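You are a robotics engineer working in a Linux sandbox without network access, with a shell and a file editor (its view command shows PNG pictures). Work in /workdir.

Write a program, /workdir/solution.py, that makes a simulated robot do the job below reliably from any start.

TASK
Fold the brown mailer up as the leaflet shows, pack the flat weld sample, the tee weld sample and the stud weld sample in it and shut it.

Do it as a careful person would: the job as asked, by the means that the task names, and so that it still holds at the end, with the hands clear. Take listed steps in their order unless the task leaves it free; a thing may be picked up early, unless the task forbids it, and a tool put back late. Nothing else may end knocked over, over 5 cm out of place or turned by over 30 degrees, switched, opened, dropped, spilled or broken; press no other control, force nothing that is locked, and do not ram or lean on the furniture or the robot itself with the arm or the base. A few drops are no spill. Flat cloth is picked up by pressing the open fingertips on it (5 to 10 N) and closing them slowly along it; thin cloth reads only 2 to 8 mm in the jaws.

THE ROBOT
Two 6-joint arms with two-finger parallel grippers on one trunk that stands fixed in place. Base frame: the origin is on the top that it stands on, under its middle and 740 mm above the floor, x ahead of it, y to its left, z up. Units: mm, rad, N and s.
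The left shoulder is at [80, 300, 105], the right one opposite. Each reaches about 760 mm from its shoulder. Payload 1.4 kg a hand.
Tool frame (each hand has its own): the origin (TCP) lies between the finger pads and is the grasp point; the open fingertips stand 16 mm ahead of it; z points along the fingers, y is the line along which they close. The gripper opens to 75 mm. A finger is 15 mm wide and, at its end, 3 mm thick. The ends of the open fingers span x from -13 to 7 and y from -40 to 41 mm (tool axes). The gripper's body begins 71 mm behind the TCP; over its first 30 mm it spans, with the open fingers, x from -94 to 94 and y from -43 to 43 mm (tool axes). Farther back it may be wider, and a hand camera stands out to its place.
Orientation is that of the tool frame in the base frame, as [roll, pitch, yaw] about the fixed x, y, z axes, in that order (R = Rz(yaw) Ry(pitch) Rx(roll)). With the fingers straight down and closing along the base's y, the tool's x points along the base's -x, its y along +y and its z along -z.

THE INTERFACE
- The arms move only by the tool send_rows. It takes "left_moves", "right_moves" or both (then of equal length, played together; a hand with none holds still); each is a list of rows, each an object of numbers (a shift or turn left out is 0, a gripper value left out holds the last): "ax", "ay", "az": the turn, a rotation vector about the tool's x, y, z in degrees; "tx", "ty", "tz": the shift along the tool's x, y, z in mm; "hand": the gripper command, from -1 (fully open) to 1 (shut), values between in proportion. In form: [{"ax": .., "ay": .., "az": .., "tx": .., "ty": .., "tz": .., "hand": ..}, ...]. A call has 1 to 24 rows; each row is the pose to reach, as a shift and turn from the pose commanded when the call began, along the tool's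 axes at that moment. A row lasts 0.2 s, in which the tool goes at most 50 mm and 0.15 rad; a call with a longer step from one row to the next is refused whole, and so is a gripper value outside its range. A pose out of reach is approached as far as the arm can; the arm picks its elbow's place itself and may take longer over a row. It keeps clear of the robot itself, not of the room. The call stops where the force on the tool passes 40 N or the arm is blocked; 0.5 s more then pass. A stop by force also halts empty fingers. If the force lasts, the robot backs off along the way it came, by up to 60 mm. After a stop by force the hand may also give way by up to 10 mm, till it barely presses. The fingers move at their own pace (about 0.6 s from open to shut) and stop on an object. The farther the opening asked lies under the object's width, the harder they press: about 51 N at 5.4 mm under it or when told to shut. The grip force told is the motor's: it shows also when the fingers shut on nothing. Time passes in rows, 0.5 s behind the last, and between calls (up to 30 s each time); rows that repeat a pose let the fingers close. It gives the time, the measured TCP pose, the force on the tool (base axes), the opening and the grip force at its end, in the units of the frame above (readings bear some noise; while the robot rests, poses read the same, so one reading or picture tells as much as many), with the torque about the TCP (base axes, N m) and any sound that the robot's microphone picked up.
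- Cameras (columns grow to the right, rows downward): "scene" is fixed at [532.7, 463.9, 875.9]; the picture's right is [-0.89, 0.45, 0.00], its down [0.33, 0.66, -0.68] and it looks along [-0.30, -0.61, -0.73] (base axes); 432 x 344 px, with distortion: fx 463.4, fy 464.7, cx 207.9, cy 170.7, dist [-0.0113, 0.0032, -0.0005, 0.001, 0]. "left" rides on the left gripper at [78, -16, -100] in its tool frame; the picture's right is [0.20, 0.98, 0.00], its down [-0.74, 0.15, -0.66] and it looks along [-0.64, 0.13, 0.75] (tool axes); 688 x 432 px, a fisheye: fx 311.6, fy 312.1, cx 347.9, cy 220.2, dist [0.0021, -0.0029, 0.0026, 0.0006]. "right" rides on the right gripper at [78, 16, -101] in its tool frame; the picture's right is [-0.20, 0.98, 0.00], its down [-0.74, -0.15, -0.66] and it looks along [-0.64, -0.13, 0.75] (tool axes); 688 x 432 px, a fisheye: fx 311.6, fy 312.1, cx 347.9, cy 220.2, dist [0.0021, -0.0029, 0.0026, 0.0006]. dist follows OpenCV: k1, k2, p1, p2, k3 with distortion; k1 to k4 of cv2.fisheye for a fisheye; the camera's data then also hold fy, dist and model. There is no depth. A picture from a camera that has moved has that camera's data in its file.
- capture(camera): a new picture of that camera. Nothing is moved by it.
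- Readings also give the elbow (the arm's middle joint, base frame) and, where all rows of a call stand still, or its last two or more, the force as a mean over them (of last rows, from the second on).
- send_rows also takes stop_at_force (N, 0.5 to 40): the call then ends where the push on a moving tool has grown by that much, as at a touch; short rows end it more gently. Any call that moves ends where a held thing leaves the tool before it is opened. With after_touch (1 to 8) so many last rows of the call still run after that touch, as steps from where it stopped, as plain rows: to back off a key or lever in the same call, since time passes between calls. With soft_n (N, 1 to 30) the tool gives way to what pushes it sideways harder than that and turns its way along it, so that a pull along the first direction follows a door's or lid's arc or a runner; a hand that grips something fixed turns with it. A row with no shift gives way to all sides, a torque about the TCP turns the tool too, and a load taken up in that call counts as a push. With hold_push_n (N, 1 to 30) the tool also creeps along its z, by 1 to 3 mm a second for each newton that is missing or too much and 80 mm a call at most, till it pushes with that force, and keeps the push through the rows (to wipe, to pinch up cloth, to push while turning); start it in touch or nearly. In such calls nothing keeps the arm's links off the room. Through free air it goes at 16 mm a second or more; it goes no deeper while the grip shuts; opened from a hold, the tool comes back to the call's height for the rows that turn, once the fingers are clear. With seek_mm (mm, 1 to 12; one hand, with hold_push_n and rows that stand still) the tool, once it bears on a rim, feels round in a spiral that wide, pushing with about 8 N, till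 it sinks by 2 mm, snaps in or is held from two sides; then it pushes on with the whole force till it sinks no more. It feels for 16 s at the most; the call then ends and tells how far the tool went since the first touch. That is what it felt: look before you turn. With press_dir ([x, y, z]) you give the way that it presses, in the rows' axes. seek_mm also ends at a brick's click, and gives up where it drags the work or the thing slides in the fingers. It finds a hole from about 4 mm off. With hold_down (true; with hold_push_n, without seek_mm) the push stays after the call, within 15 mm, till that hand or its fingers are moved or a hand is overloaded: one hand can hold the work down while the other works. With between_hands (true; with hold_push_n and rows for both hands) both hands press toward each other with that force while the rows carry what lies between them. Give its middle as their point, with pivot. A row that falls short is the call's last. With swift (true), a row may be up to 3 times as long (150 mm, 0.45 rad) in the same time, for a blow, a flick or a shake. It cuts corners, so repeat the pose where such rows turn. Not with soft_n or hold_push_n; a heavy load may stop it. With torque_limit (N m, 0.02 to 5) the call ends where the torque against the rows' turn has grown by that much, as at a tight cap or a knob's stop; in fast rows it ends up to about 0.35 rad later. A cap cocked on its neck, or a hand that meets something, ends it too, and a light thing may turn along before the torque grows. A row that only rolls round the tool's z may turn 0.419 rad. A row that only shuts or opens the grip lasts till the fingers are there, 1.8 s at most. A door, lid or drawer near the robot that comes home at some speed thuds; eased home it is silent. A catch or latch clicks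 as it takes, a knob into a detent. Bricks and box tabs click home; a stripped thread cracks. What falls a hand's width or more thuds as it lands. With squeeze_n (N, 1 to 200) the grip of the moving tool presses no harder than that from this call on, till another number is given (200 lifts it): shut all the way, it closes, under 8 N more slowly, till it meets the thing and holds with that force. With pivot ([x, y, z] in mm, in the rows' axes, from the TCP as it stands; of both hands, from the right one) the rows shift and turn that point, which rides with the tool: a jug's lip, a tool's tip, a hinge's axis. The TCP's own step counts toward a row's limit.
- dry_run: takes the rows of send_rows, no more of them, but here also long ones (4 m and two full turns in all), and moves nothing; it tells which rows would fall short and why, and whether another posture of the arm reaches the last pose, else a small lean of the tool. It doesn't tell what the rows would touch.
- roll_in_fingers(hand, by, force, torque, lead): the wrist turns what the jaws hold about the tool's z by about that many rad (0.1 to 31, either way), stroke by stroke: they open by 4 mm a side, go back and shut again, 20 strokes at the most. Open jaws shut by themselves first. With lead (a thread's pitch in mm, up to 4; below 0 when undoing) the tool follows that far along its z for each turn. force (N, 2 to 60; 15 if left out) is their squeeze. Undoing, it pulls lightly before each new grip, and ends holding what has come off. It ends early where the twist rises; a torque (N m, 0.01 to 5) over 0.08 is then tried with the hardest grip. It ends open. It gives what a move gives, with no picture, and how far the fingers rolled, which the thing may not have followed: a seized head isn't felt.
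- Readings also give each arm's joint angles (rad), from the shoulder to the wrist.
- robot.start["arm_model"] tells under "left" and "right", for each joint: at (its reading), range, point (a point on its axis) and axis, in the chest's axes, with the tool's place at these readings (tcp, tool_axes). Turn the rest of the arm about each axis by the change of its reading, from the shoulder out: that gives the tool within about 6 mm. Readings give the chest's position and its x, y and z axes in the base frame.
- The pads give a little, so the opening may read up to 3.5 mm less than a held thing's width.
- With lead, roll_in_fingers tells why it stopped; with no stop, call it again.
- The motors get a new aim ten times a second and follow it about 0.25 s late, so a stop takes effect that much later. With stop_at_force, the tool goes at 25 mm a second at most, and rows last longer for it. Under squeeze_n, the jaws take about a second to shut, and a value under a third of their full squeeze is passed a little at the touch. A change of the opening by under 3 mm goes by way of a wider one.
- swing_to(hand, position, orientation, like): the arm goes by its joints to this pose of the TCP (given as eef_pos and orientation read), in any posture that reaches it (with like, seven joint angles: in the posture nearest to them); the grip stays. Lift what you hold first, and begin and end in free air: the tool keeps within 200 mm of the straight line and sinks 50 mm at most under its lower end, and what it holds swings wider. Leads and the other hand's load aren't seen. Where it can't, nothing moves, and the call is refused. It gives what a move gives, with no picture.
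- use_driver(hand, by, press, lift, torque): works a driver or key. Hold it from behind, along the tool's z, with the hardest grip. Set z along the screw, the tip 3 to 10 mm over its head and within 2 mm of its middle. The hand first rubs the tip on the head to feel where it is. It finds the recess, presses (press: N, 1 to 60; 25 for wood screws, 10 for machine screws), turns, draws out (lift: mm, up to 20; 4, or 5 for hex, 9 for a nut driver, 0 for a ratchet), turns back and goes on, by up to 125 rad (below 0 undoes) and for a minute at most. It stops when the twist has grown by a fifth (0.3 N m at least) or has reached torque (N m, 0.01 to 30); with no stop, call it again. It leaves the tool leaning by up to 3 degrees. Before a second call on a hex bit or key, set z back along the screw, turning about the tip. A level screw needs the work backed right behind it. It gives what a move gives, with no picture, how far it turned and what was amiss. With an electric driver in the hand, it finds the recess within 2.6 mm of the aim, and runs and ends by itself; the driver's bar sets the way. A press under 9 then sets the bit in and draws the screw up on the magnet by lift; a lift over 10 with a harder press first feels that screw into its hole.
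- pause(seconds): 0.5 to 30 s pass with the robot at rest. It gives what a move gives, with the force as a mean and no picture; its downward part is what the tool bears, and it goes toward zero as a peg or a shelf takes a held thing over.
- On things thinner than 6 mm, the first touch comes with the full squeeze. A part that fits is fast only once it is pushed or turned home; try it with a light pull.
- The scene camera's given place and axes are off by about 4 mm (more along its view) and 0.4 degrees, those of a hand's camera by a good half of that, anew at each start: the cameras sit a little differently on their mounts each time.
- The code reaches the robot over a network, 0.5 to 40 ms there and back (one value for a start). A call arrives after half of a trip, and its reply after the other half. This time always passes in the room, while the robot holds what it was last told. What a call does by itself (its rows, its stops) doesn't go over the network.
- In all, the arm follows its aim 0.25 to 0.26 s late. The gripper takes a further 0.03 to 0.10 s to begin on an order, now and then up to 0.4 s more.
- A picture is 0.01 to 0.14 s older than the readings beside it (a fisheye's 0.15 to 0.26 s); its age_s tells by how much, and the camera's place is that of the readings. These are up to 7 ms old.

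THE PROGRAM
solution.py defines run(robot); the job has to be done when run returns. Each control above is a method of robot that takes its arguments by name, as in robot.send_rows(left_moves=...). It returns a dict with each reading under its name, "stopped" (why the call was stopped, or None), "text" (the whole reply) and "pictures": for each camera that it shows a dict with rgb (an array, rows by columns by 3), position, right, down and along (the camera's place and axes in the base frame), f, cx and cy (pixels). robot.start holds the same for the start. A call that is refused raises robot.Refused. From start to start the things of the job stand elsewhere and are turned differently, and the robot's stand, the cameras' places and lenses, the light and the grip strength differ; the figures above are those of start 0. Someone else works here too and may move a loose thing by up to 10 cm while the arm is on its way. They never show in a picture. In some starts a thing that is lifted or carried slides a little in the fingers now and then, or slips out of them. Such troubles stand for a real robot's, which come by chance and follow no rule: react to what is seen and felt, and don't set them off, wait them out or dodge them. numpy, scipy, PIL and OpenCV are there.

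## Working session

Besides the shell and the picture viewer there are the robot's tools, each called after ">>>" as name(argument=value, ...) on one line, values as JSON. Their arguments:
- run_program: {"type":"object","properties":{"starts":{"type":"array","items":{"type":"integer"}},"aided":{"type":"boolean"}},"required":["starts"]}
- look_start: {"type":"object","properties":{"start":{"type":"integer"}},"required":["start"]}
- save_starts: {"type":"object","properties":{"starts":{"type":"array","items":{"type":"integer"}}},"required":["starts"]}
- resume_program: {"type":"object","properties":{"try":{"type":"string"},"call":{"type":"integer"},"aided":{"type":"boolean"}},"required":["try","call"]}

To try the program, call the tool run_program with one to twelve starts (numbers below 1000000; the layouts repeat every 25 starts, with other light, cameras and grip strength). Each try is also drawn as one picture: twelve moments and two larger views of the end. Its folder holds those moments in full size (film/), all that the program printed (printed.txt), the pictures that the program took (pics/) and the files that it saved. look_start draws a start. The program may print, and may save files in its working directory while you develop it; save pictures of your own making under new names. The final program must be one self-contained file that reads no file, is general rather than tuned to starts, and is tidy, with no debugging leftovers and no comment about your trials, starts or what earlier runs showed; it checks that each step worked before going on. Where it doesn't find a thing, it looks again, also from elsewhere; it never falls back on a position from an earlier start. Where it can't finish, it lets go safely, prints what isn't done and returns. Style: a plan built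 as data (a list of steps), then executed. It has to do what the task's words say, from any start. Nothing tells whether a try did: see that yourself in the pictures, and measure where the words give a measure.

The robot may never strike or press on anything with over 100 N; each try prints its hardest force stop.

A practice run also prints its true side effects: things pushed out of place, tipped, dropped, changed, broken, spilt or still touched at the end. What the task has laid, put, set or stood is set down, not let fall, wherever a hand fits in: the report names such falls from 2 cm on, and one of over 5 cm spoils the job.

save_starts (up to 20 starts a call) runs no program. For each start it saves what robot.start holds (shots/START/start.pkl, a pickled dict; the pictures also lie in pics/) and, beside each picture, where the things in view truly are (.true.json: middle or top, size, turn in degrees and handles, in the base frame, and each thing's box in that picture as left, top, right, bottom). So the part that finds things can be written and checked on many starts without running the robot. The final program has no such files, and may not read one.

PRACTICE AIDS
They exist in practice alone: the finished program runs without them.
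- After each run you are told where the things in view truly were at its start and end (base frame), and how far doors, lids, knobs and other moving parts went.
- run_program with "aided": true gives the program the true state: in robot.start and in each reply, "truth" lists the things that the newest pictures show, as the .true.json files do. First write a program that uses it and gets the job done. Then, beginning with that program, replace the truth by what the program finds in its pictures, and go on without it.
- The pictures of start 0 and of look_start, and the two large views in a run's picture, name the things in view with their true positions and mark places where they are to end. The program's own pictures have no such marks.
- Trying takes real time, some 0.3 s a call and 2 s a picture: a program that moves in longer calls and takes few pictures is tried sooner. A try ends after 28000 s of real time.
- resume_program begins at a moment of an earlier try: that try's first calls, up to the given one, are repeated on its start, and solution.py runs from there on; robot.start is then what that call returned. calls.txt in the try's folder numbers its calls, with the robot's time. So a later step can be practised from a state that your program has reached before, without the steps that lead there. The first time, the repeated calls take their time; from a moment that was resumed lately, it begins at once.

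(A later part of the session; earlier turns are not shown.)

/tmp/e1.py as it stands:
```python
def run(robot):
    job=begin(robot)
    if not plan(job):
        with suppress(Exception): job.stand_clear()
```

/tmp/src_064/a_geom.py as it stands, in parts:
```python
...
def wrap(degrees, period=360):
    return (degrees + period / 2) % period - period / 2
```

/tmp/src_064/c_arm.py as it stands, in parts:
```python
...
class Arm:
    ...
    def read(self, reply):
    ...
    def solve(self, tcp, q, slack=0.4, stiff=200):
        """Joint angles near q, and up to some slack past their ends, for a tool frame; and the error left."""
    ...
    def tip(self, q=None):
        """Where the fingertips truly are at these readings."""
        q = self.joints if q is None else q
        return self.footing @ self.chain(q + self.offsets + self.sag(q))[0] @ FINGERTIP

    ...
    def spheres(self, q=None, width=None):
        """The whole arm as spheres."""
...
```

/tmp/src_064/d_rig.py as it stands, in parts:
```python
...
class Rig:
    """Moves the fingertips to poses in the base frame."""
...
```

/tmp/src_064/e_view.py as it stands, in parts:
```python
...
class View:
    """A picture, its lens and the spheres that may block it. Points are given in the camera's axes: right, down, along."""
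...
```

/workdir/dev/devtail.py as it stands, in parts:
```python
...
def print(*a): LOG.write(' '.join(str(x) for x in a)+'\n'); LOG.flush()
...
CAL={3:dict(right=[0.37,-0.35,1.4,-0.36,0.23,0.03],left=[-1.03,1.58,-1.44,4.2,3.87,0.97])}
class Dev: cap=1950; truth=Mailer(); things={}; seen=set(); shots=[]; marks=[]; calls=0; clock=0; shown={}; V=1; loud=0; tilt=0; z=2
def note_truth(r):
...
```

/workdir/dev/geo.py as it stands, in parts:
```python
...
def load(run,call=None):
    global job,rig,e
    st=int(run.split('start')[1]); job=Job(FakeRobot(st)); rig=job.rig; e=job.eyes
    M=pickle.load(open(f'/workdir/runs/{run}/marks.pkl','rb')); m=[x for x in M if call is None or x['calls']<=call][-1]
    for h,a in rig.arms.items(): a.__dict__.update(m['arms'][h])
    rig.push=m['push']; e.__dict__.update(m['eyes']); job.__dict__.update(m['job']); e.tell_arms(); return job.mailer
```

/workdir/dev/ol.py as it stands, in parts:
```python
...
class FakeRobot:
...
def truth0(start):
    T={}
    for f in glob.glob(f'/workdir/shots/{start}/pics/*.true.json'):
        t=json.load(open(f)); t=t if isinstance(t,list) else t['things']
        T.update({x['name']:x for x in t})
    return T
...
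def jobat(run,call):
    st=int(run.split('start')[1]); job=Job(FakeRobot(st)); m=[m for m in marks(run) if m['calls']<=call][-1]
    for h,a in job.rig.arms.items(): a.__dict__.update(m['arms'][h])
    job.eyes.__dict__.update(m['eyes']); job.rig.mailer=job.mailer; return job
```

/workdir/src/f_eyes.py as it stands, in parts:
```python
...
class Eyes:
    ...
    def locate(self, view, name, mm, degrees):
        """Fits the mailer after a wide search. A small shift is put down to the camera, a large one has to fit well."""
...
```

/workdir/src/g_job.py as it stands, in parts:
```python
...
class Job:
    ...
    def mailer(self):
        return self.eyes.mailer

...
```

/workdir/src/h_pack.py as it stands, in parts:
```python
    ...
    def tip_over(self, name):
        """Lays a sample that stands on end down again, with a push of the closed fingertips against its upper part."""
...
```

```bash
cd /workdir; cat > /tmp/t2.py <<'EOF'
exec(open('/workdir/dev/ol.py').read())
job=jobat('064_start9',803); rig,eyes=job.rig,job.eyes
eyes.sightings['stud on end']=[(0.85,(236.,294.,98.))]
def send(s,hand,frames,widths=None,**o):
    a=s.arms[hand]
    for f in frames: a.joints=a.solve(f,a.joints)[0]
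    a.commanded=a.tcp=frames[-1]; print(hand,len(frames),a.tip()[:3,3],a.tip()[:3,2])
Rig.send=send
job.tip_over('stud'); print(eyes.sightings, job.last_seen)
EOF
python3 /tmp/t2.py &
cat > /tmp/t3.py <<'EOF'
exec(open('/workdir/dev/ol.py').read())
import os
for n in sorted(int(d) for d in os.listdir('/workdir/shots') if d.isdigit()):
    R=FakeRobot(n); R.start=pickle.load(open(f'/workdir/shots/{n}/start.pkl','rb')); job=Job(R); e=job.eyes
    v=View(R.start['pictures']['scene'],job.rig.spheres()); ok=e.locate(v,'scene',480,180); T=truth0(n)['brown mailer']
    print(n,ok,round(e.support),np.round([*(e.mailer.place[:2]-T['centre'][:2]),wrap(e.mailer.place[2]-T['yaw'])]),end=' | ',flush=True)
EOF
timeout 200 python3 /tmp/t3.py; wait
```

```text
left 3 [241.3 256.4  90. ] [ 0. -0. -1.]
left 2 [241.3 256.4  32. ] [-0.  0. -1.]
left 11 [232.9 315.8  32. ] [ 0. -0. -1.]
left 2 [232.9 315.8  90. ] [ 0.  0. -1.]
{'flat': [], 'tee': [], 'stud': [], 'stud on end': []} {'stud': (236.0, 294.0, 98.0)}
0 True 206 [-1.  3.  0.] | 1 True 246 [-2.  2.  1.] | 2 True 124 [ 1. -5.  0.] | 3 True 272 [-2. -3. -0.] | 4 True 196 [ 12. -13.  -0.] | 5 True 245 [-2. -7. -0.] | 6 True 194 [-0. -1.  0.] | 7 True 260 [-3.  3. -0.] | 8 True 122 [5. 1. 1.] | 9 True 250 [-5. -4.  1.] | 10 True 252 [-5.  3. -0.] | 11 True 161 [-1. -5.  0.] | 12 True 182 [-2. -2.  0.] | 13 True 194 [ 2.  6. -0.] | 14 True 218 [-3.  5. -1.] | 15 True 222 [-15.  -4.   1.] | 16 True 214 [-1.  2.  0.] | 17 True 251 [ 6. -1. -0.] | 18 True 190 [ 3. -5.  0.] | 19 True 225 [-2. -1. -0.] | 20 True 249 [ 3. -6.  1.] | 21 True 230 [-5.  1. -0.] | 22 True 220 [1. 1. 0.] | 23 True 230 [-6. -5.  0.] | 24 True 126 [-2. -9. -1.] | 
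```

```bash
cd /workdir; sed -i 's/cap=1950/cap=2050/' dev/devtail.py; dev/mk2 < /tmp/e1.py; rm -rf /tmp/src_065; cp -r src /tmp/src_065
```

```text
(no output)
```

>>> run_program(starts=[2,3,13,20,24,15,21,0,1,5,12,17], aided=true)

```text
start 2: the program ran to its end; ended at 1650 s after 920 calls; force stops 2, the hardest at 40 N; side effects: post tee on the floor; post tee was dropped, not set down; picture: runs/065_start2/film.png
truly, at the start (base frame, mm): brown mailer middle [173.0, -106.0, 2.0], turned 110.0 degrees; flat weld sample middle [211.0, 122.0, 9.0], turned 7.0 degrees; brown mailer inside top [169.0, -107.0, 3.0], turned 110.0 degrees; tee weld sample middle [225.0, 212.0, 9.0], turned -174.0 degrees; stud weld sample middle [87.0, 85.0, 13.0], turned 52.0 degrees; brown mailer left inner wall middle [236.0, -281.0, 2.0], turned to -0.0 degrees (shut 90.0, open 0.0); brown mailer left front ear middle [285.0, -179.0, 2.0], turned to -0.0 degrees (shut 90.0, open 0.0); brown mailer left wall top middle [225.0, -250.0, 2.0], turned to -0.0 degrees (shut 90.0, open 0.0); brown mailer left outer wall middle [213.0, -218.0, 2.0], turned to -0.0 degrees (shut 90.0, open 0.0); brown mailer front wall middle [249.0, -78.0, 2.0], turned to -0.0 degrees (shut 90.0, open 0.0); brown mailer left back ear middle [134.0, -235.0, 2.0], turned to 0.0 degrees (shut 90.0, open 0.0); brown mailer right front ear middle [212.0, 23.0, 2.0], turned to -0.0 degrees (shut 90.0, open 0.0); brown mailer back wall middle [95.0, -134.0, 2.0], turned to 0.0 degrees (shut 90.0, open 0.0); brown mailer left lid wing middle [54.0, -255.0, 2.0], turned to 0.0 degrees (shut 90.0, open 0.0); brown mailer right inner wall middle [109.0, 69.0, 2.0], turned to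 -0.0 degrees (shut 90.0, open 0.0); brown mailer right outer wall middle [132.0, 6.0, 2.0], turned to -0.0 degrees (shut 90.0, open 0.0)
truly, at the end (base frame, mm): brown mailer middle [232.0, -6.0, 35.0], turned -124.0 degrees; flat weld sample middle [244.0, -480.0, 9.0], turned -135.0 degrees; stud weld sample middle [256.0, 394.0, 11.0], turned 113.0 degrees; brown mailer right lid wing middle [302.0, -172.0, 2.0], turned to 0.2 degrees (shut 90.0, open 0.0); brown mailer right back ear middle [242.0, -114.0, 25.0], turned to 90.3 degrees (shut 90.0, open 0.0); brown mailer right inner wall middle [143.0, -162.0, 51.0], turned to 40.1 degrees (shut 90.0, open 0.0); brown mailer left wall top middle [329.0, 82.0, 74.0], turned to 35.0 degrees (shut 90.0, open 0.0); brown mailer tuck flap middle [421.0, -132.0, 1.0], turned to 0.0 degrees (shut 90.0, open 0.0); brown mailer left outer wall middle [304.0, 75.0, 53.0], turned to 51.2 degrees (shut 90.0, open 0.0); brown mailer left front ear middle [275.0, 68.0, 81.0], turned to 88.3 degrees (shut 90.0, open 0.0); brown mailer lid middle [357.0, -89.0, 1.0], turned to -0.7 degrees (shut 90.0, open 0.0); brown mailer right wall top middle [147.0, -133.0, 36.0], turned to 0.4 degrees (shut 90.0, open 0.0); brown mailer left inner wall middle [322.0, 54.0, 85.0], turned to 72.3 degrees (shut 90.0, open 0.0); brown mailer right outer wall middle [166.0, -105.0, 35.0], turned to 0.3 degrees (shut 90.0, open 0.0); brown mailer right front ear middle [180.0, -74.0, 82.0], turned to 88.9 degrees (shut 90.0, open 0.0); brown mailer back wall middle [290.0, -45.0, 2.0], turned to 40.1 degrees (shut 90.0, open 0.0)
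truly, parts that move: brown mailer left inner wall turns from 90 (shut) to 0 (open) degrees: -0 at the start, -0.2 to 126.9 on the way, 72.3 at the end; brown mailer left front ear turns from 90 (shut) to 0 (open) degrees: -0 at the start, -27 to 152.8 on the way, 88.3 at the end; brown mailer left wall top turns from 90 (shut) to 0 (open) degrees: -0 at the start, -2 to 62.2 on the way, 35 at the end; brown mailer left outer wall turns from 90 (shut) to 0 (open) degrees: -0 at the start, -5.7 to 90.5 on the way, 51.2 at the end; brown mailer front wall turns from 90 (shut) to 0 (open) degrees: -0 at the start, -0 to 147.8 on the way, 80.9 at the end; brown mailer left back ear turns from 90 (shut) to 0 (open) degrees: 0 at the start, 0 to 151.2 on the way, 88.2 at the end; brown mailer right front ear turns from 90 (shut) to 0 (open) degrees: -0 at the start, -27 to 151.6 on the way, 88.9 at the end; brown mailer back wall turns from 90 (shut) to 0 (open) degrees: 0 at the start, -0.1 to 89.4 on the way, 40.1 at the end

start 3: the program ran to its end; ended at 1790 s after 1010 calls; force stops 1, the hardest at 44 N; side effects: none; picture: runs/065_start3/film.png
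truly, at the start (base frame, mm): brown mailer middle [223.0, -50.0, 2.0], turned 75.0 degrees; flat weld sample middle [326.0, 233.0, 9.0], turned 83.0 degrees; brown mailer inside top [219.0, -49.0, 3.0], turned 75.0 degrees; tee weld sample middle [134.0, 122.0, 9.0], turned -169.0 degrees; stud weld sample middle [-3.0, 135.0, 11.0], turned 159.0 degrees; brown mailer left front ear middle [274.0, -174.0, 2.0], turned to -0.0 degrees (shut 90.0, open 0.0); brown mailer right inner wall middle [271.0, 130.0, 2.0], turned to -0.0 degrees (shut 90.0, open 0.0); brown mailer right wall top middle [262.0, 98.0, 2.0], turned to -0.0 degrees (shut 90.0, open 0.0); brown mailer left inner wall middle [176.0, -229.0, 2.0], turned to -0.0 degrees (shut 90.0, open 0.0); brown mailer left wall top middle [184.0, -198.0, 2.0], turned to -0.0 degrees (shut 90.0, open 0.0); brown mailer left outer wall middle [193.0, -165.0, 2.0], turned to -0.0 degrees (shut 90.0, open 0.0); brown mailer front wall middle [302.0, -71.0, 2.0], turned to 0.0 degrees (shut 90.0, open 0.0); brown mailer right front ear middle [328.0, 34.0, 2.0], turned to -0.0 degrees (shut 90.0, open 0.0); brown mailer right outer wall middle [253.0, 65.0, 2.0], turned to -0.0 degrees (shut 90.0, open 0.0); brown mailer right back ear middle [173.0, 75.0, 2.0], turned to 0.0 degrees (shut 90.0, open 0.0); brown mailer left back ear middle [118.0, -133.0, 2.0], turned to 0.0 degrees (shut 90.0, open 0.0)
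truly, at the end (base frame, mm): brown mailer middle [305.0, 60.0, 1.0], turned -37.0 degrees; stud weld sample middle [279.0, 60.0, 13.0], turned -36.0 degrees; brown mailer left back ear middle [256.0, 136.0, 33.0], turned to 89.4 degrees (shut 90.0, open 0.0); brown mailer left wall top middle [237.0, 110.0, 62.0], turned to 91.0 degrees (shut 90.0, open 0.0); brown mailer left lid wing middle [250.0, 111.0, 39.0], turned to 93.4 degrees (shut 90.0, open 0.0); brown mailer back wall middle [338.0, 104.0, 32.0], turned to 83.9 degrees (shut 90.0, open 0.0); brown mailer left outer wall middle [234.0, 112.0, 32.0], turned to 89.5 degrees (shut 90.0, open 0.0); brown mailer left inner wall middle [240.0, 108.0, 33.0], turned to 88.3 degrees (shut 90.0, open 0.0); brown mailer lid middle [310.0, 66.0, 61.0], turned to 97.4 degrees (shut 90.0, open 0.0); brown mailer tuck flap middle [279.0, 23.0, 33.0], turned to 81.5 degrees (shut 90.0, open 0.0); brown mailer front wall middle [275.0, 19.0, 32.0], turned to 91.0 degrees (shut 90.0, open 0.0); brown mailer right wall top middle [374.0, 9.0, 62.0], turned to 91.2 degrees (shut 90.0, open 0.0); brown mailer right front ear middle [357.0, -14.0, 30.0], turned to 89.5 degrees (shut 90.0, open 0.0); brown mailer right inner wall middle [371.0, 11.0, 33.0], turned to 88.1 degrees (shut 90.0, open 0.0); brown mailer right outer wall middle [377.0, 7.0, 32.0], turned to 89.5 degrees (shut 90.0, open 0.0)
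truly, parts that move: brown mailer left front ear turns from 90 (shut) to 0 (open) degrees: -0 at the start, -27.8 to 153 on the way, 89.4 at the end; brown mailer right inner wall turns from 90 (shut) to 0 (open) degrees: -0 at the start, -0.1 to 100.6 on the way, 88.1 at the end; brown mailer right wall top turns from 90 (shut) to 0 (open) degrees: -0 at the start, -3 to 94.2 on the way, 91.2 at the end; brown mailer left inner wall turns from 90 (shut) to 0 (open) degrees: -0 at the start, -0 to 112.1 on the way, 88.3 at the end; brown mailer left wall top turns from 90 (shut) to 0 (open) degrees: -0 at the start, -4.2 to 99.1 on the way, 91 at the end; brown mailer left outer wall turns from 90 (shut) to 0 (open) degrees: -0 at the start, -1.6 to 90.5 on the way, 89.5 at the end; brown mailer front wall turns from 90 (shut) to 0 (open) degrees: 0 at the start, 0 to 148.5 on the way, 91 at the end; brown mailer right front ear turns from 90 (shut) to 0 (open) degrees: -0 at the start, -27.8 to 152.3 on the way, 89.5 at the end

start 13: the program ran to its end; ended at 1537 s after 889 calls; force stops 0; side effects: none; picture: runs/065_start13/film.png
truly, at the start (base frame, mm): brown mailer middle [207.0, -97.0, 2.0], turned 103.0 degrees; flat weld sample middle [263.0, 112.0, 9.0], turned -64.0 degrees; brown mailer inside top [204.0, -98.0, 3.0], turned 103.0 degrees; tee weld sample middle [363.0, 48.0, 9.0], turned -6.0 degrees; stud weld sample middle [103.0, 72.0, 11.0], turned -91.0 degrees; brown mailer left front ear middle [310.0, -183.0, 2.0], turned to -0.0 degrees (shut 90.0, open 0.0); brown mailer left inner wall middle [249.0, -278.0, 2.0], turned to -0.0 degrees (shut 90.0, open 0.0); brown mailer left wall top middle [242.0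, -246.0, 2.0], turned to -0.0 degrees (shut 90.0, open 0.0); brown mailer left outer wall middle [234.0, -213.0, 2.0], turned to -0.0 degrees (shut 90.0, open 0.0); brown mailer front wall middle [287.0, -78.0, 2.0], turned to -0.0 degrees (shut 90.0, open 0.0); brown mailer left back ear middle [153.0, -220.0, 2.0], turned to 0.0 degrees (shut 90.0, open 0.0); brown mailer right front ear middle [262.0, 26.0, 2.0], turned to -0.0 degrees (shut 90.0, open 0.0); brown mailer right inner wall middle [166.0, 84.0, 2.0], turned to -0.0 degrees (shut 90.0, open 0.0); brown mailer back wall middle [127.0, -115.0, 2.0], turned to 0.0 degrees (shut 90.0, open 0.0); brown mailer right wall top middle [173.0, 52.0, 2.0], turned to -0.0 degrees (shut 90.0, open 0.0); brown mailer left lid wing middle [71.0, -230.0, 2.0], turned to 0.0 degrees (shut 90.0, open 0.0)
truly, at the end (base frame, mm): brown mailer middle [245.0, -6.0, 1.0], turned -70.0 degrees; flat weld sample middle [271.0, 11.0, 12.0], turned -73.0 degrees; brown mailer inside top [249.0, -4.0, 3.0], turned -70.0 degrees; tee weld sample middle [220.0, 29.0, 12.0], turned 18.0 degrees; stud weld sample middle [242.0, -32.0, 13.0], turned -71.0 degrees; brown mailer right wall top middle [275.0, -86.0, 62.0], turned to 90.0 degrees (shut 90.0, open 0.0); brown mailer right outer wall middle [276.0, -89.0, 32.0], turned to 89.5 degrees (shut 90.0, open 0.0); brown mailer right front ear middle [247.0, -96.0, 31.0], turned to 89.4 degrees (shut 90.0, open 0.0); brown mailer right inner wall middle [273.0, -82.0, 33.0], turned to 89.3 degrees (shut 90.0, open 0.0); brown mailer left back ear middle [242.0, 84.0, 31.0], turned to 89.4 degrees (shut 90.0, open 0.0); brown mailer left wall top middle [215.0, 74.0, 62.0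], turned to 90.4 degrees (shut 90.0, open 0.0); brown mailer left outer wall middle [214.0, 77.0, 32.0], turned to 89.5 degrees (shut 90.0, open 0.0); brown mailer left lid wing middle [221.0, 65.0, 38.0], turned to 95.0 degrees (shut 90.0, open 0.0); brown mailer left front ear middle [187.0, 63.0, 31.0], turned to 89.4 degrees (shut 90.0, open 0.0); brown mailer back wall middle [293.0, 12.0, 32.0], turned to 89.7 degrees (shut 90.0, open 0.0); brown mailer lid middle [247.0, -5.0, 60.0], turned to 92.5 degrees (shut 90.0, open 0.0)
truly, parts that move: brown mailer left front ear turns from 90 (shut) to 0 (open) degrees: -0 at the start, -27.2 to 152.3 on the way, 89.4 at the end; brown mailer left inner wall turns from 90 (shut) to 0 (open) degrees: -0 at the start, -0.1 to 109.4 on the way, 88.9 at the end; brown mailer left wall top turns from 90 (shut) to 0 (open) degrees: -0 at the start, -2.9 to 95 on the way, 90.4 at the end; brown mailer left outer wall turns from 90 (shut) to 0 (open) degrees: -0 at the start, -0.2 to 90.5 on the way, 89.5 at the end; brown mailer front wall turns from 90 (shut) to 0 (open) degrees: -0 at the start, -0 to 147.8 on the way, 88.3 at the end; brown mailer left back ear turns from 90 (shut) to 0 (open) degrees: 0 at the start, 0 to 150.1 on the way, 89.4 at the end; brown mailer right front ear turns from 90 (shut) to 0 (open) degrees: -0 at the start, -27.2 to 151.4 on the way, 89.4 at the end; brown mailer right inner wall turns from 90 (shut) to 0 (open) degrees: -0 at the start, -0.1 to 111.5 on the way, 89.3 at the end

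start 20: the program ran to its end; ended at 1533 s after 822 calls; force stops 0; side effects: none; picture: runs/065_start20/film.png
truly, at the start (base frame, mm): brown mailer middle [231.0, 130.0, 2.0], turned 101.0 degrees; flat weld sample middle [166.0, 580.0, 9.0], turned -56.0 degrees; brown mailer inside top [227.0, 129.0, 3.0], turned 101.0 degrees; tee weld sample middle [175.0, 396.0, 9.0], turned 16.0 degrees; stud weld sample middle [46.0, 571.0, 11.0], turned -84.0 degrees; brown mailer right front ear middle [289.0, 251.0, 2.0], turned to -0.0 degrees (shut 90.0, open 0.0); brown mailer front wall middle [311.0, 146.0, 2.0], turned to 0.0 degrees (shut 90.0, open 0.0); brown mailer right outer wall middle [207.0, 247.0, 2.0], turned to -0.0 degrees (shut 90.0, open 0.0); brown mailer right wall top middle [201.0, 280.0, 2.0], turned to -0.0 degrees (shut 90.0, open 0.0); brown mailer right inner wall middle [194.0, 312.0, 2.0], turned to -0.0 degrees (shut 90.0, open 0.0); brown mailer left front ear middle [331.0, 41.0, 2.0], turned to -0.0 degrees (shut 90.0, open 0.0); brown mailer left inner wall middle [268.0, -52.0, 2.0], turned to -0.0 degrees (shut 90.0, open 0.0); brown mailer right back ear middle [131.0, 219.0, 2.0], turned to 0.0 degrees (shut 90.0, open 0.0); brown mailer back wall middle [151.0, 114.0, 2.0], turned to -0.0 degrees (shut 90.0, open 0.0); brown mailer left wall top middle [261.0, -20.0, 2.0], turned to -0.0 degrees (shut 90.0, open 0.0); brown mailer left outer wall middle [255.0, 13.0, 2.0], turned to -0.0 degrees (shut 90.0, open 0.0)
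truly, at the end (base frame, mm): brown mailer middle [266.0, -28.0, 38.0], turned -119.0 degrees; flat weld sample middle [166.0, 580.0, 9.0], turned -56.0 degrees; brown mailer inside top [269.0, -30.0, 36.0], turned -119.0 degrees; tee weld sample middle [175.0, 396.0, 9.0], turned 16.0 degrees; stud weld sample middle [46.0, 571.0, 11.0], turned -84.0 degrees; brown mailer right lid wing middle [346.0, -187.0, 2.0], turned to 0.5 degrees (shut 90.0, open 0.0); brown mailer right inner wall middle [188.0, -190.0, 51.0], turned to 36.4 degrees (shut 90.0, open 0.0); brown mailer right back ear middle [281.0, -135.0, 25.0], turned to 87.5 degrees (shut 90.0, open 0.0); brown mailer right wall top middle [191.0, -161.0, 38.0], turned to 0.4 degrees (shut 90.0, open 0.0); brown mailer right outer wall middle [207.0, -131.0, 38.0], turned to 0.2 degrees (shut 90.0, open 0.0); brown mailer right front ear middle [223.0, -101.0, 82.0], turned to 90.2 degrees (shut 90.0, open 0.0); brown mailer tuck flap middle [461.0, -138.0, 1.0], turned to -0.0 degrees (shut 90.0, open 0.0); brown mailer left wall top middle [359.0, 67.0, 73.0], turned to 36.1 degrees (shut 90.0, open 0.0); brown mailer lid middle [395.0, -101.0, 1.0], turned to -0.3 degrees (shut 90.0, open 0.0); brown mailer left outer wall middle [333.0, 59.0, 54.0], turned to 49.2 degrees (shut 90.0, open 0.0); brown mailer left front ear middle [306.0, 47.0, 82.0], turned to 91.0 degrees (shut 90.0, open 0.0)
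truly, parts that move: brown mailer right front ear turns from 90 (shut) to 0 (open) degrees: -0 at the start, -27.8 to 152 on the way, 90.2 at the end; brown mailer front wall turns from 90 (shut) to 0 (open) degrees: 0 at the start, 0 to 148.2 on the way, 84.2 at the end; brown mailer right outer wall turns from 90 (shut) to 0 (open) degrees: -0 at the start, -0.3 to 1.6 on the way, 0.2 at the end; brown mailer right wall top turns from 90 (shut) to 0 (open) degrees: -0 at the start, -2.4 to 1 on the way, 0.4 at the end; brown mailer right inner wall turns from 90 (shut) to 0 (open) degrees: -0 at the start, -0.1 to 68.9 on the way, 36.4 at the end; brown mailer left front ear turns from 90 (shut) to 0 (open) degrees: -0 at the start, -27.8 to 152.3 on the way, 91 at the end; brown mailer left inner wall turns from 90 (shut) to 0 (open) degrees: -0 at the start, -0 to 120.2 on the way, 71.4 at the end; brown mailer right back ear turns from 90 (shut) to 0 (open) degrees: 0 at the start, 0 to 150.4 on the way, 87.5 at the end

start 24: the program ran to its end; ended at 667 s after 409 calls; force stops 0; side effects: none; picture: runs/065_start24/film.png
truly, at the start (base frame, mm): brown mailer middle [176.0, -69.0, 2.0], turned 77.0 degrees; flat weld sample middle [149.0, 211.0, 9.0], turned 2.0 degrees; brown mailer inside top [172.0, -68.0, 3.0], turned 77.0 degrees; tee weld sample middle [322.0, 87.0, 9.0], turned 166.0 degrees; stud weld sample middle [203.0, 127.0, 13.0], turned 64.0 degrees; brown mailer left front ear middle [230.0, -192.0, 2.0], turned to -0.0 degrees (shut 90.0, open 0.0); brown mailer front wall middle [255.0, -88.0, 2.0], turned to -0.0 degrees (shut 90.0, open 0.0); brown mailer right inner wall middle [219.0, 111.0,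 2.0], turned to 0.0 degrees (shut 90.0, open 0.0); brown mailer left wall top middle [141.0, -218.0, 2.0], turned to -0.0 degrees (shut 90.0, open 0.0); brown mailer left inner wall middle [133.0, -250.0, 2.0], turned to -0.0 degrees (shut 90.0, open 0.0); brown mailer left outer wall middle [148.0, -185.0, 2.0], turned to -0.0 degrees (shut 90.0, open 0.0); brown mailer right wall top middle [211.0, 79.0, 2.0], turned to -0.0 degrees (shut 90.0, open 0.0); brown mailer right front ear middle [279.0, 17.0, 2.0], turned to -0.0 degrees (shut 90.0, open 0.0); brown mailer right outer wall middle [203.0, 46.0, 2.0], turned to -0.0 degrees (shut 90.0, open 0.0); brown mailer left back ear middle [73.0, -155.0, 2.0], turned to 0.0 degrees (shut 90.0, open 0.0); brown mailer back wall middle [96.0, -50.0, 2.0], turned to 0.0 degrees (shut 90.0, open 0.0)
truly, at the end (base frame, mm): brown mailer middle [178.0, -69.0, 2.0], turned 76.0 degrees; flat weld sample middle [165.0, 300.0, 9.0], turned 3.0 degrees; brown mailer inside top [174.0, -68.0, 3.0], turned 76.0 degrees; tee weld sample middle [312.0, 416.0, 9.0], turned 24.0 degrees; stud weld sample middle [204.0, 129.0, 12.0], turned 66.0 degrees; brown mailer left front ear middle [231.0, -193.0, 2.0], turned to 0.0 degrees (shut 90.0, open 0.0); brown mailer left inner wall middle [134.0, -250.0, 2.0], turned to -0.0 degrees (shut 90.0, open 0.0); brown mailer left wall top middle [142.0, -218.0, 2.0], turned to -0.0 degrees (shut 90.0, open 0.0); brown mailer left outer wall middle [150.0, -185.0, 2.0], turned to 0.0 degrees (shut 90.0, open 0.0); brown mailer right inner wall middle [221.0, 111.0, 2.0], turned to 0.2 degrees (shut 90.0, open 0.0); brown mailer front wall middle [257.0, -89.0, 2.0], turned to 0.0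 degrees (shut 90.0, open 0.0); brown mailer right wall top middle [213.0, 79.0, 2.0], turned to -0.2 degrees (shut 90.0, open 0.0); brown mailer left back ear middle [74.0, -155.0, 2.0], turned to 0.0 degrees (shut 90.0, open 0.0); brown mailer right outer wall middle [205.0, 46.0, 2.0], turned to -0.0 degrees (shut 90.0, open 0.0); brown mailer right front ear middle [281.0, 16.0, 2.0], turned to 0.0 degrees (shut 90.0, open 0.0); brown mailer right back ear middle [124.0, 54.0, 2.0], turned to 0.0 degrees (shut 90.0, open 0.0)
truly, parts that move: brown mailer left front ear turns from 90 (shut) to 0 (open) degrees: -0 at the start, -0 to -0 on the way, 0 at the end; brown mailer front wall turns from 90 (shut) to 0 (open) degrees: -0 at the start, -0 to -0 on the way, 0 at the end; brown mailer right inner wall turns from 90 (shut) to 0 (open) degrees: 0 at the start, 0 to 0.2 on the way, 0.2 at the end; brown mailer left wall top turns from 90 (shut) to 0 (open) degrees: -0 at the start, -0 to -0 on the way, -0 at the end; brown mailer left inner wall turns from 90 (shut) to 0 (open) degrees: -0 at the start, -0 to -0 on the way, -0 at the end; brown mailer left outer wall turns from 90 (shut) to 0 (open) degrees: -0 at the start, -0 to -0 on the way, 0 at the end; brown mailer right wall top turns from 90 (shut) to 0 (open) degrees: -0 at the start, -0.2 to -0 on the way, -0.2 at the end; brown mailer right front ear turns from 90 (shut) to 0 (open) degrees: -0 at the start, -0 to -0 on the way, 0 at the end

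start 15: the program ran to its end; ended at 2100 s after 1238 calls; force stops 0; side effects: none; picture: runs/065_start15/film.png
truly, at the start (base frame, mm): brown mailer middle [292.0, 229.0, 2.0], turned 105.0 degrees; flat weld sample middle [313.0, 585.0, 9.0], turned 17.0 degrees; brown mailer inside top [288.0, 228.0, 3.0], turned 105.0 degrees; tee weld sample middle [203.0, 625.0, 9.0], turned -74.0 degrees; stud weld sample middle [-4.0, 506.0, 11.0], turned -16.0 degrees; brown mailer front wall middle [371.0, 251.0, 2.0], turned to 0.0 degrees (shut 90.0, open 0.0); brown mailer right front ear middle [342.0, 354.0, 2.0], turned to -0.0 degrees (shut 90.0, open 0.0); brown mailer right outer wall middle [261.0, 344.0, 2.0], turned to -0.0 degrees (shut 90.0, open 0.0); brown mailer left front ear middle [398.0, 147.0, 2.0], turned to -0.0 degrees (shut 90.0, open 0.0); brown mailer right wall top middle [252.0, 377.0, 2.0], turned to -0.0 degrees (shut 90.0, open 0.0); brown mailer right inner wall middle [243.0, 408.0, 2.0], turned to -0.0 degrees (shut 90.0, open 0.0); brown mailer left outer wall middle [324.0, 114.0, 2.0], turned to -0.0 degrees (shut 90.0, open 0.0); brown mailer back wall middle [213.0, 207.0, 2.0], turned to -0.0 degrees (shut 90.0, open 0.0); brown mailer right back ear middle [186.0, 312.0, 2.0], turned to 0.0 degrees (shut 90.0, open 0.0); brown mailer left wall top middle [333.0, 82.0, 2.0], turned to -0.0 degrees (shut 90.0, open 0.0); brown mailer left back ear middle [243.0, 104.0, 2.0], turned to 0.0 degrees (shut 90.0, open 0.0)
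truly, at the end (base frame, mm): brown mailer middle [270.0, -36.0, 2.0], turned -58.0 degrees; flat weld sample middle [313.0, 585.0, 9.0], turned 17.0 degrees; brown mailer inside top [273.0, -34.0, 3.0], turned -58.0 degrees; tee weld sample middle [203.0, 625.0, 9.0], turned -74.0 degrees; stud weld sample middle [63.0, 555.0, 11.0], turned 0.0 degrees; brown mailer right wall top middle [337.0, -143.0, 53.0], turned to 39.3 degrees (shut 90.0, open 0.0); brown mailer right inner wall middle [322.0, -119.0, 66.0], turned to 70.2 degrees (shut 90.0, open 0.0); brown mailer right outer wall middle [327.0, -127.0, 26.0], turned to 51.8 degrees (shut 90.0, open 0.0); brown mailer right front ear middle [289.0, -125.0, 32.0], turned to 89.1 degrees (shut 90.0, open 0.0); brown mailer right lid wing middle [376.0, -87.0, 112.0], turned to 0.0 degrees (shut 90.0, open 0.0); brown mailer left lid wing middle [270.0, 81.0, 112.0], turned to 0.3 degrees (shut 90.0, open 0.0); brown mailer right back ear middle [343.0, -92.0, 33.0], turned to 87.5 degrees (shut 90.0, open 0.0); brown mailer front wall middle [225.0, -65.0, 32.0], turned to 87.2 degrees (shut 90.0, open 0.0); brown mailer left back ear middle [251.0, 53.0, 33.0], turned to 89.6 degrees (shut 90.0, open 0.0); brown mailer left wall top middle [224.0, 36.0, 62.0], turned to 92.3 degrees (shut 90.0, open 0.0); brown mailer left outer wall middle [222.0, 39.0, 32.0], turned to 89.5 degrees (shut 90.0, open 0.0)
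truly, parts that move: brown mailer front wall turns from 90 (shut) to 0 (open) degrees: 0 at the start, 0 to 147.7 on the way, 87.2 at the end; brown mailer right front ear turns from 90 (shut) to 0 (open) degrees: -0 at the start, -27 to 152.2 on the way, 89.1 at the end; brown mailer right outer wall turns from 90 (shut) to 0 (open) degrees: -0 at the start, -0.2 to 90.5 on the way, 51.8 at the end; brown mailer left front ear turns from 90 (shut) to 0 (open) degrees: -0 at the start, -27 to 152.7 on the way, 89.9 at the end; brown mailer right wall top turns from 90 (shut) to 0 (open) degrees: -0 at the start, -2.7 to 71.4 on the way, 39.3 at the end; brown mailer right inner wall turns from 90 (shut) to 0 (open) degrees: -0 at the start, -0.1 to 117.7 on the way, 70.2 at the end; brown mailer left outer wall turns from 90 (shut) to 0 (open) degrees: -0 at the start, -0.2 to 90.5 on the way, 89.5 at the end; brown mailer back wall turns from 90 (shut) to 0 (open) degrees: -0 at the start, -0.5 to 87.5 on the way, 84.2 at the end

start 21: the program ran to its end; ended at 660 s after 397 calls; force stops 0; side effects: none; picture: runs/065_start21/film.png
truly, at the start (base frame, mm): brown mailer middle [266.0, -266.0, 2.0], turned 72.0 degrees; flat weld sample middle [243.0, 62.0, 9.0], turned 38.0 degrees; brown mailer inside top [262.0, -265.0, 3.0], turned 72.0 degrees; tee weld sample middle [86.0, 148.0, 9.0], turned -33.0 degrees; stud weld sample middle [7.0, 166.0, 11.0], turned 112.0 degrees; brown mailer front wall middle [344.0, -291.0, 2.0], turned to 0.0 degrees (shut 90.0, open 0.0); brown mailer right front ear middle [376.0, -189.0, 2.0], turned to -0.0 degrees (shut 90.0, open 0.0); brown mailer left front ear middle [310.0, -393.0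, 2.0], turned to -0.0 degrees (shut 90.0, open 0.0); brown mailer right outer wall middle [303.0, -153.0, 2.0], turned to -0.0 degrees (shut 90.0, open 0.0); brown mailer left outer wall middle [229.0, -380.0, 2.0], turned to -0.0 degrees (shut 90.0, open 0.0); brown mailer right wall top middle [313.0, -121.0, 2.0], turned to -0.0 degrees (shut 90.0, open 0.0); brown mailer left wall top middle [219.0, -412.0, 2.0], turned to -0.0 degrees (shut 90.0, open 0.0); brown mailer back wall middle [188.0, -241.0, 2.0], turned to -0.0 degrees (shut 90.0, open 0.0); brown mailer right inner wall middle [323.0, -89.0, 2.0], turned to -0.0 degrees (shut 90.0, open 0.0); brown mailer right back ear middle [223.0, -139.0, 2.0], turned to 0.0 degrees (shut 90.0, open 0.0); brown mailer left inner wall middle [209.0, -443.0, 2.0], turned to -0.0 degrees (shut 90.0, open 0.0)
truly, at the end (base frame, mm): brown mailer middle [266.0, -266.0, 2.0], turned 72.0 degrees; flat weld sample middle [245.0, 317.0, 9.0], turned 95.0 degrees; brown mailer inside top [262.0, -265.0, 3.0], turned 72.0 degrees; stud weld sample middle [7.0, 166.0, 11.0], turned 112.0 degrees; brown mailer left front ear middle [310.0, -393.0, 2.0], turned to -0.0 degrees (shut 90.0, open 0.0); brown mailer front wall middle [344.0, -291.0, 2.0], turned to 0.0 degrees (shut 90.0, open 0.0); brown mailer left outer wall middle [229.0, -380.0, 2.0], turned to -0.0 degrees (shut 90.0, open 0.0); brown mailer left wall top middle [219.0, -412.0, 2.0], turned to -0.0 degrees (shut 90.0, open 0.0); brown mailer left inner wall middle [209.0, -443.0, 2.0], turned to -0.0 degrees (shut 90.0, open 0.0); brown mailer right front ear middle [376.0, -189.0, 2.0], turned to -0.0 degrees (shut 90.0, open 0.0); brown mailer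 left back ear middle [156.0, -344.0, 2.0], turned to 0.0 degrees (shut 90.0, open 0.0); brown mailer back wall middle [188.0, -241.0, 2.0], turned to -0.0 degrees (shut 90.0, open 0.0); brown mailer right outer wall middle [303.0, -153.0, 2.0], turned to -0.0 degrees (shut 90.0, open 0.0); brown mailer right wall top middle [313.0, -121.0, 2.0], turned to -0.0 degrees (shut 90.0, open 0.0); brown mailer right back ear middle [223.0, -139.0, 2.0], turned to 0.0 degrees (shut 90.0, open 0.0); brown mailer left lid wing middle [81.0, -311.0, 2.0], turned to 0.0 degrees (shut 90.0, open 0.0)
truly, parts that move: brown mailer front wall turns from 90 (shut) to 0 (open) degrees: 0 at the start, 0 to 0 on the way, 0 at the end; brown mailer right front ear turns from 90 (shut) to 0 (open) degrees: -0 at the start, -0 to -0 on the way, -0 at the end; brown mailer left front ear turns from 90 (shut) to 0 (open) degrees: -0 at the start, -0 to -0 on the way, -0 at the end; brown mailer right outer wall turns from 90 (shut) to 0 (open) degrees: -0 at the start, -0 to -0 on the way, -0 at the end; brown mailer left outer wall turns from 90 (shut) to 0 (open) degrees: -0 at the start, -0 to -0 on the way, -0 at the end; brown mailer right wall top turns from 90 (shut) to 0 (open) degrees: -0 at the start, -0 to -0 on the way, -0 at the end; brown mailer left wall top turns from 90 (shut) to 0 (open) degrees: -0 at the start, -0 to -0 on the way, -0 at the end; brown mailer back wall turns from 90 (shut) to 0 (open) degrees: -0 at the start, -0 to -0 on the way, -0 at the end

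start 0: the program ran to its end; ended at 1681 s after 906 calls; force stops 0; side effects: none; picture: runs/065_start0/film.png
truly, at the start (base frame, mm): brown mailer middle [191.0, -166.0, 2.0], turned 71.0 degrees; flat weld sample middle [189.0, 89.0, 9.0], turned 157.0 degrees; brown mailer inside top [187.0, -164.0, 3.0], turned 71.0 degrees; tee weld sample middle [8.0, 102.0, 9.0], turned 55.0 degrees; stud weld sample middle [315.0, 6.0, 11.0], turned 55.0 degrees; brown mailer left front ear middle [233.0, -293.0, 2.0], turned to 0.0 degrees (shut 90.0, open 0.0); brown mailer front wall middle [268.0, -192.0, 2.0], turned to 0.0 degrees (shut 90.0, open 0.0); brown mailer right front ear middle [301.0, -90.0, 2.0], turned to 0.0 degrees (shut 90.0, open 0.0); brown mailer left outer wall middle [153.0, -279.0, 2.0], turned to 0.0 degrees (shut 90.0, open 0.0); brown mailer left wall top middle [142.0, -311.0, 2.0], turned to -0.0 degrees (shut 90.0, open 0.0); brown mailer left inner wall middle [132.0, -342.0, 2.0], turned to -0.0 degrees (shut 90.0, open 0.0); brown mailer right outer wall middle [229.0, -53.0, 2.0], turned to -0.0 degrees (shut 90.0, open 0.0); brown mailer right wall top middle [240.0, -21.0, 2.0], turned to -0.0 degrees (shut 90.0, open 0.0); brown mailer right inner wall middle [250.0, 10.0, 2.0], turned to 0.0 degrees (shut 90.0, open 0.0); brown mailer left back ear middle [80.0, -242.0, 2.0], turned to 0.0 degrees (shut 90.0, open 0.0); brown mailer back wall middle [113.0, -140.0, 2.0], turned to -0.0 degrees (shut 90.0, open 0.0)
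truly, at the end (base frame, mm): brown mailer middle [253.0, -21.0, 37.0], turned -117.0 degrees; flat weld sample middle [231.0, 298.0, 9.0], turned -90.0 degrees; brown mailer inside top [256.0, -23.0, 35.0], turned -117.0 degrees; stud weld sample middle [308.0, -415.0, 11.0], turned 65.0 degrees; brown mailer right lid wing middle [339.0, -178.0, 2.0], turned to -0.3 degrees (shut 90.0, open 0.0); brown mailer right inner wall middle [184.0, -186.0, 52.0], turned to 42.3 degrees (shut 90.0, open 0.0); brown mailer right back ear middle [273.0, -128.0, 25.0], turned to 89.6 degrees (shut 90.0, open 0.0); brown mailer right wall top middle [183.0, -157.0, 38.0], turned to 0.4 degrees (shut 90.0, open 0.0); brown mailer right outer wall middle [198.0, -127.0, 37.0], turned to 0.1 degrees (shut 90.0, open 0.0); brown mailer left wall top middle [342.0, 79.0, 72.0], turned to 35.6 degrees (shut 90.0, open 0.0); brown mailer right front ear middle [212.0, -95.0, 82.0], turned to 90.7 degrees (shut 90.0, open 0.0); brown mailer left outer wall middle [317.0, 68.0, 53.0], turned to 47.8 degrees (shut 90.0, open 0.0); brown mailer tuck flap middle [453.0, -125.0, 1.0], turned to -0.0 degrees (shut 90.0, open 0.0); brown mailer left front ear middle [290.0, 55.0, 82.0], turned to 91.5 degrees (shut 90.0, open 0.0); brown mailer left inner wall middle [339.0, 50.0, 84.0], turned to 72.3 degrees (shut 90.0, open 0.0); brown mailer lid middle [385.0, -90.0, 2.0], turned to -0.2 degrees (shut 90.0, open 0.0)
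truly, parts that move: brown mailer left front ear turns from 90 (shut) to 0 (open) degrees: 0 at the start, -27.4 to 153.1 on the way, 91.5 at the end; brown mailer front wall turns from 90 (shut) to 0 (open) degrees: 0 at the start, 0 to 147.9 on the way, 83.4 at the end; brown mailer right front ear turns from 90 (shut) to 0 (open) degrees: 0 at the start, -27.4 to 152.8 on the way, 90.7 at the end; brown mailer left outer wall turns from 90 (shut) to 0 (open) degrees: 0 at the start, -0.6 to 90.4 on the way, 47.8 at the end; brown mailer left wall top turns from 90 (shut) to 0 (open) degrees: -0 at the start, -2.2 to 63.5 on the way, 35.6 at the end; brown mailer left inner wall turns from 90 (shut) to 0 (open) degrees: -0 at the start, -0 to 121.1 on the way, 72.3 at the end; brown mailer right outer wall turns from 90 (shut) to 0 (open) degrees: -0 at the start, -0.3 to 1 on the way, 0.1 at the end; brown mailer right wall top turns from 90 (shut) to 0 (open) degrees: -0 at the start, -0.7 to 2.1 on the way, 0.4 at the end

start 1: the program ran to its end; ended at 1961 s after 1145 calls; force stops 2, the hardest at 40 N; side effects: none; picture: runs/065_start1/film.png
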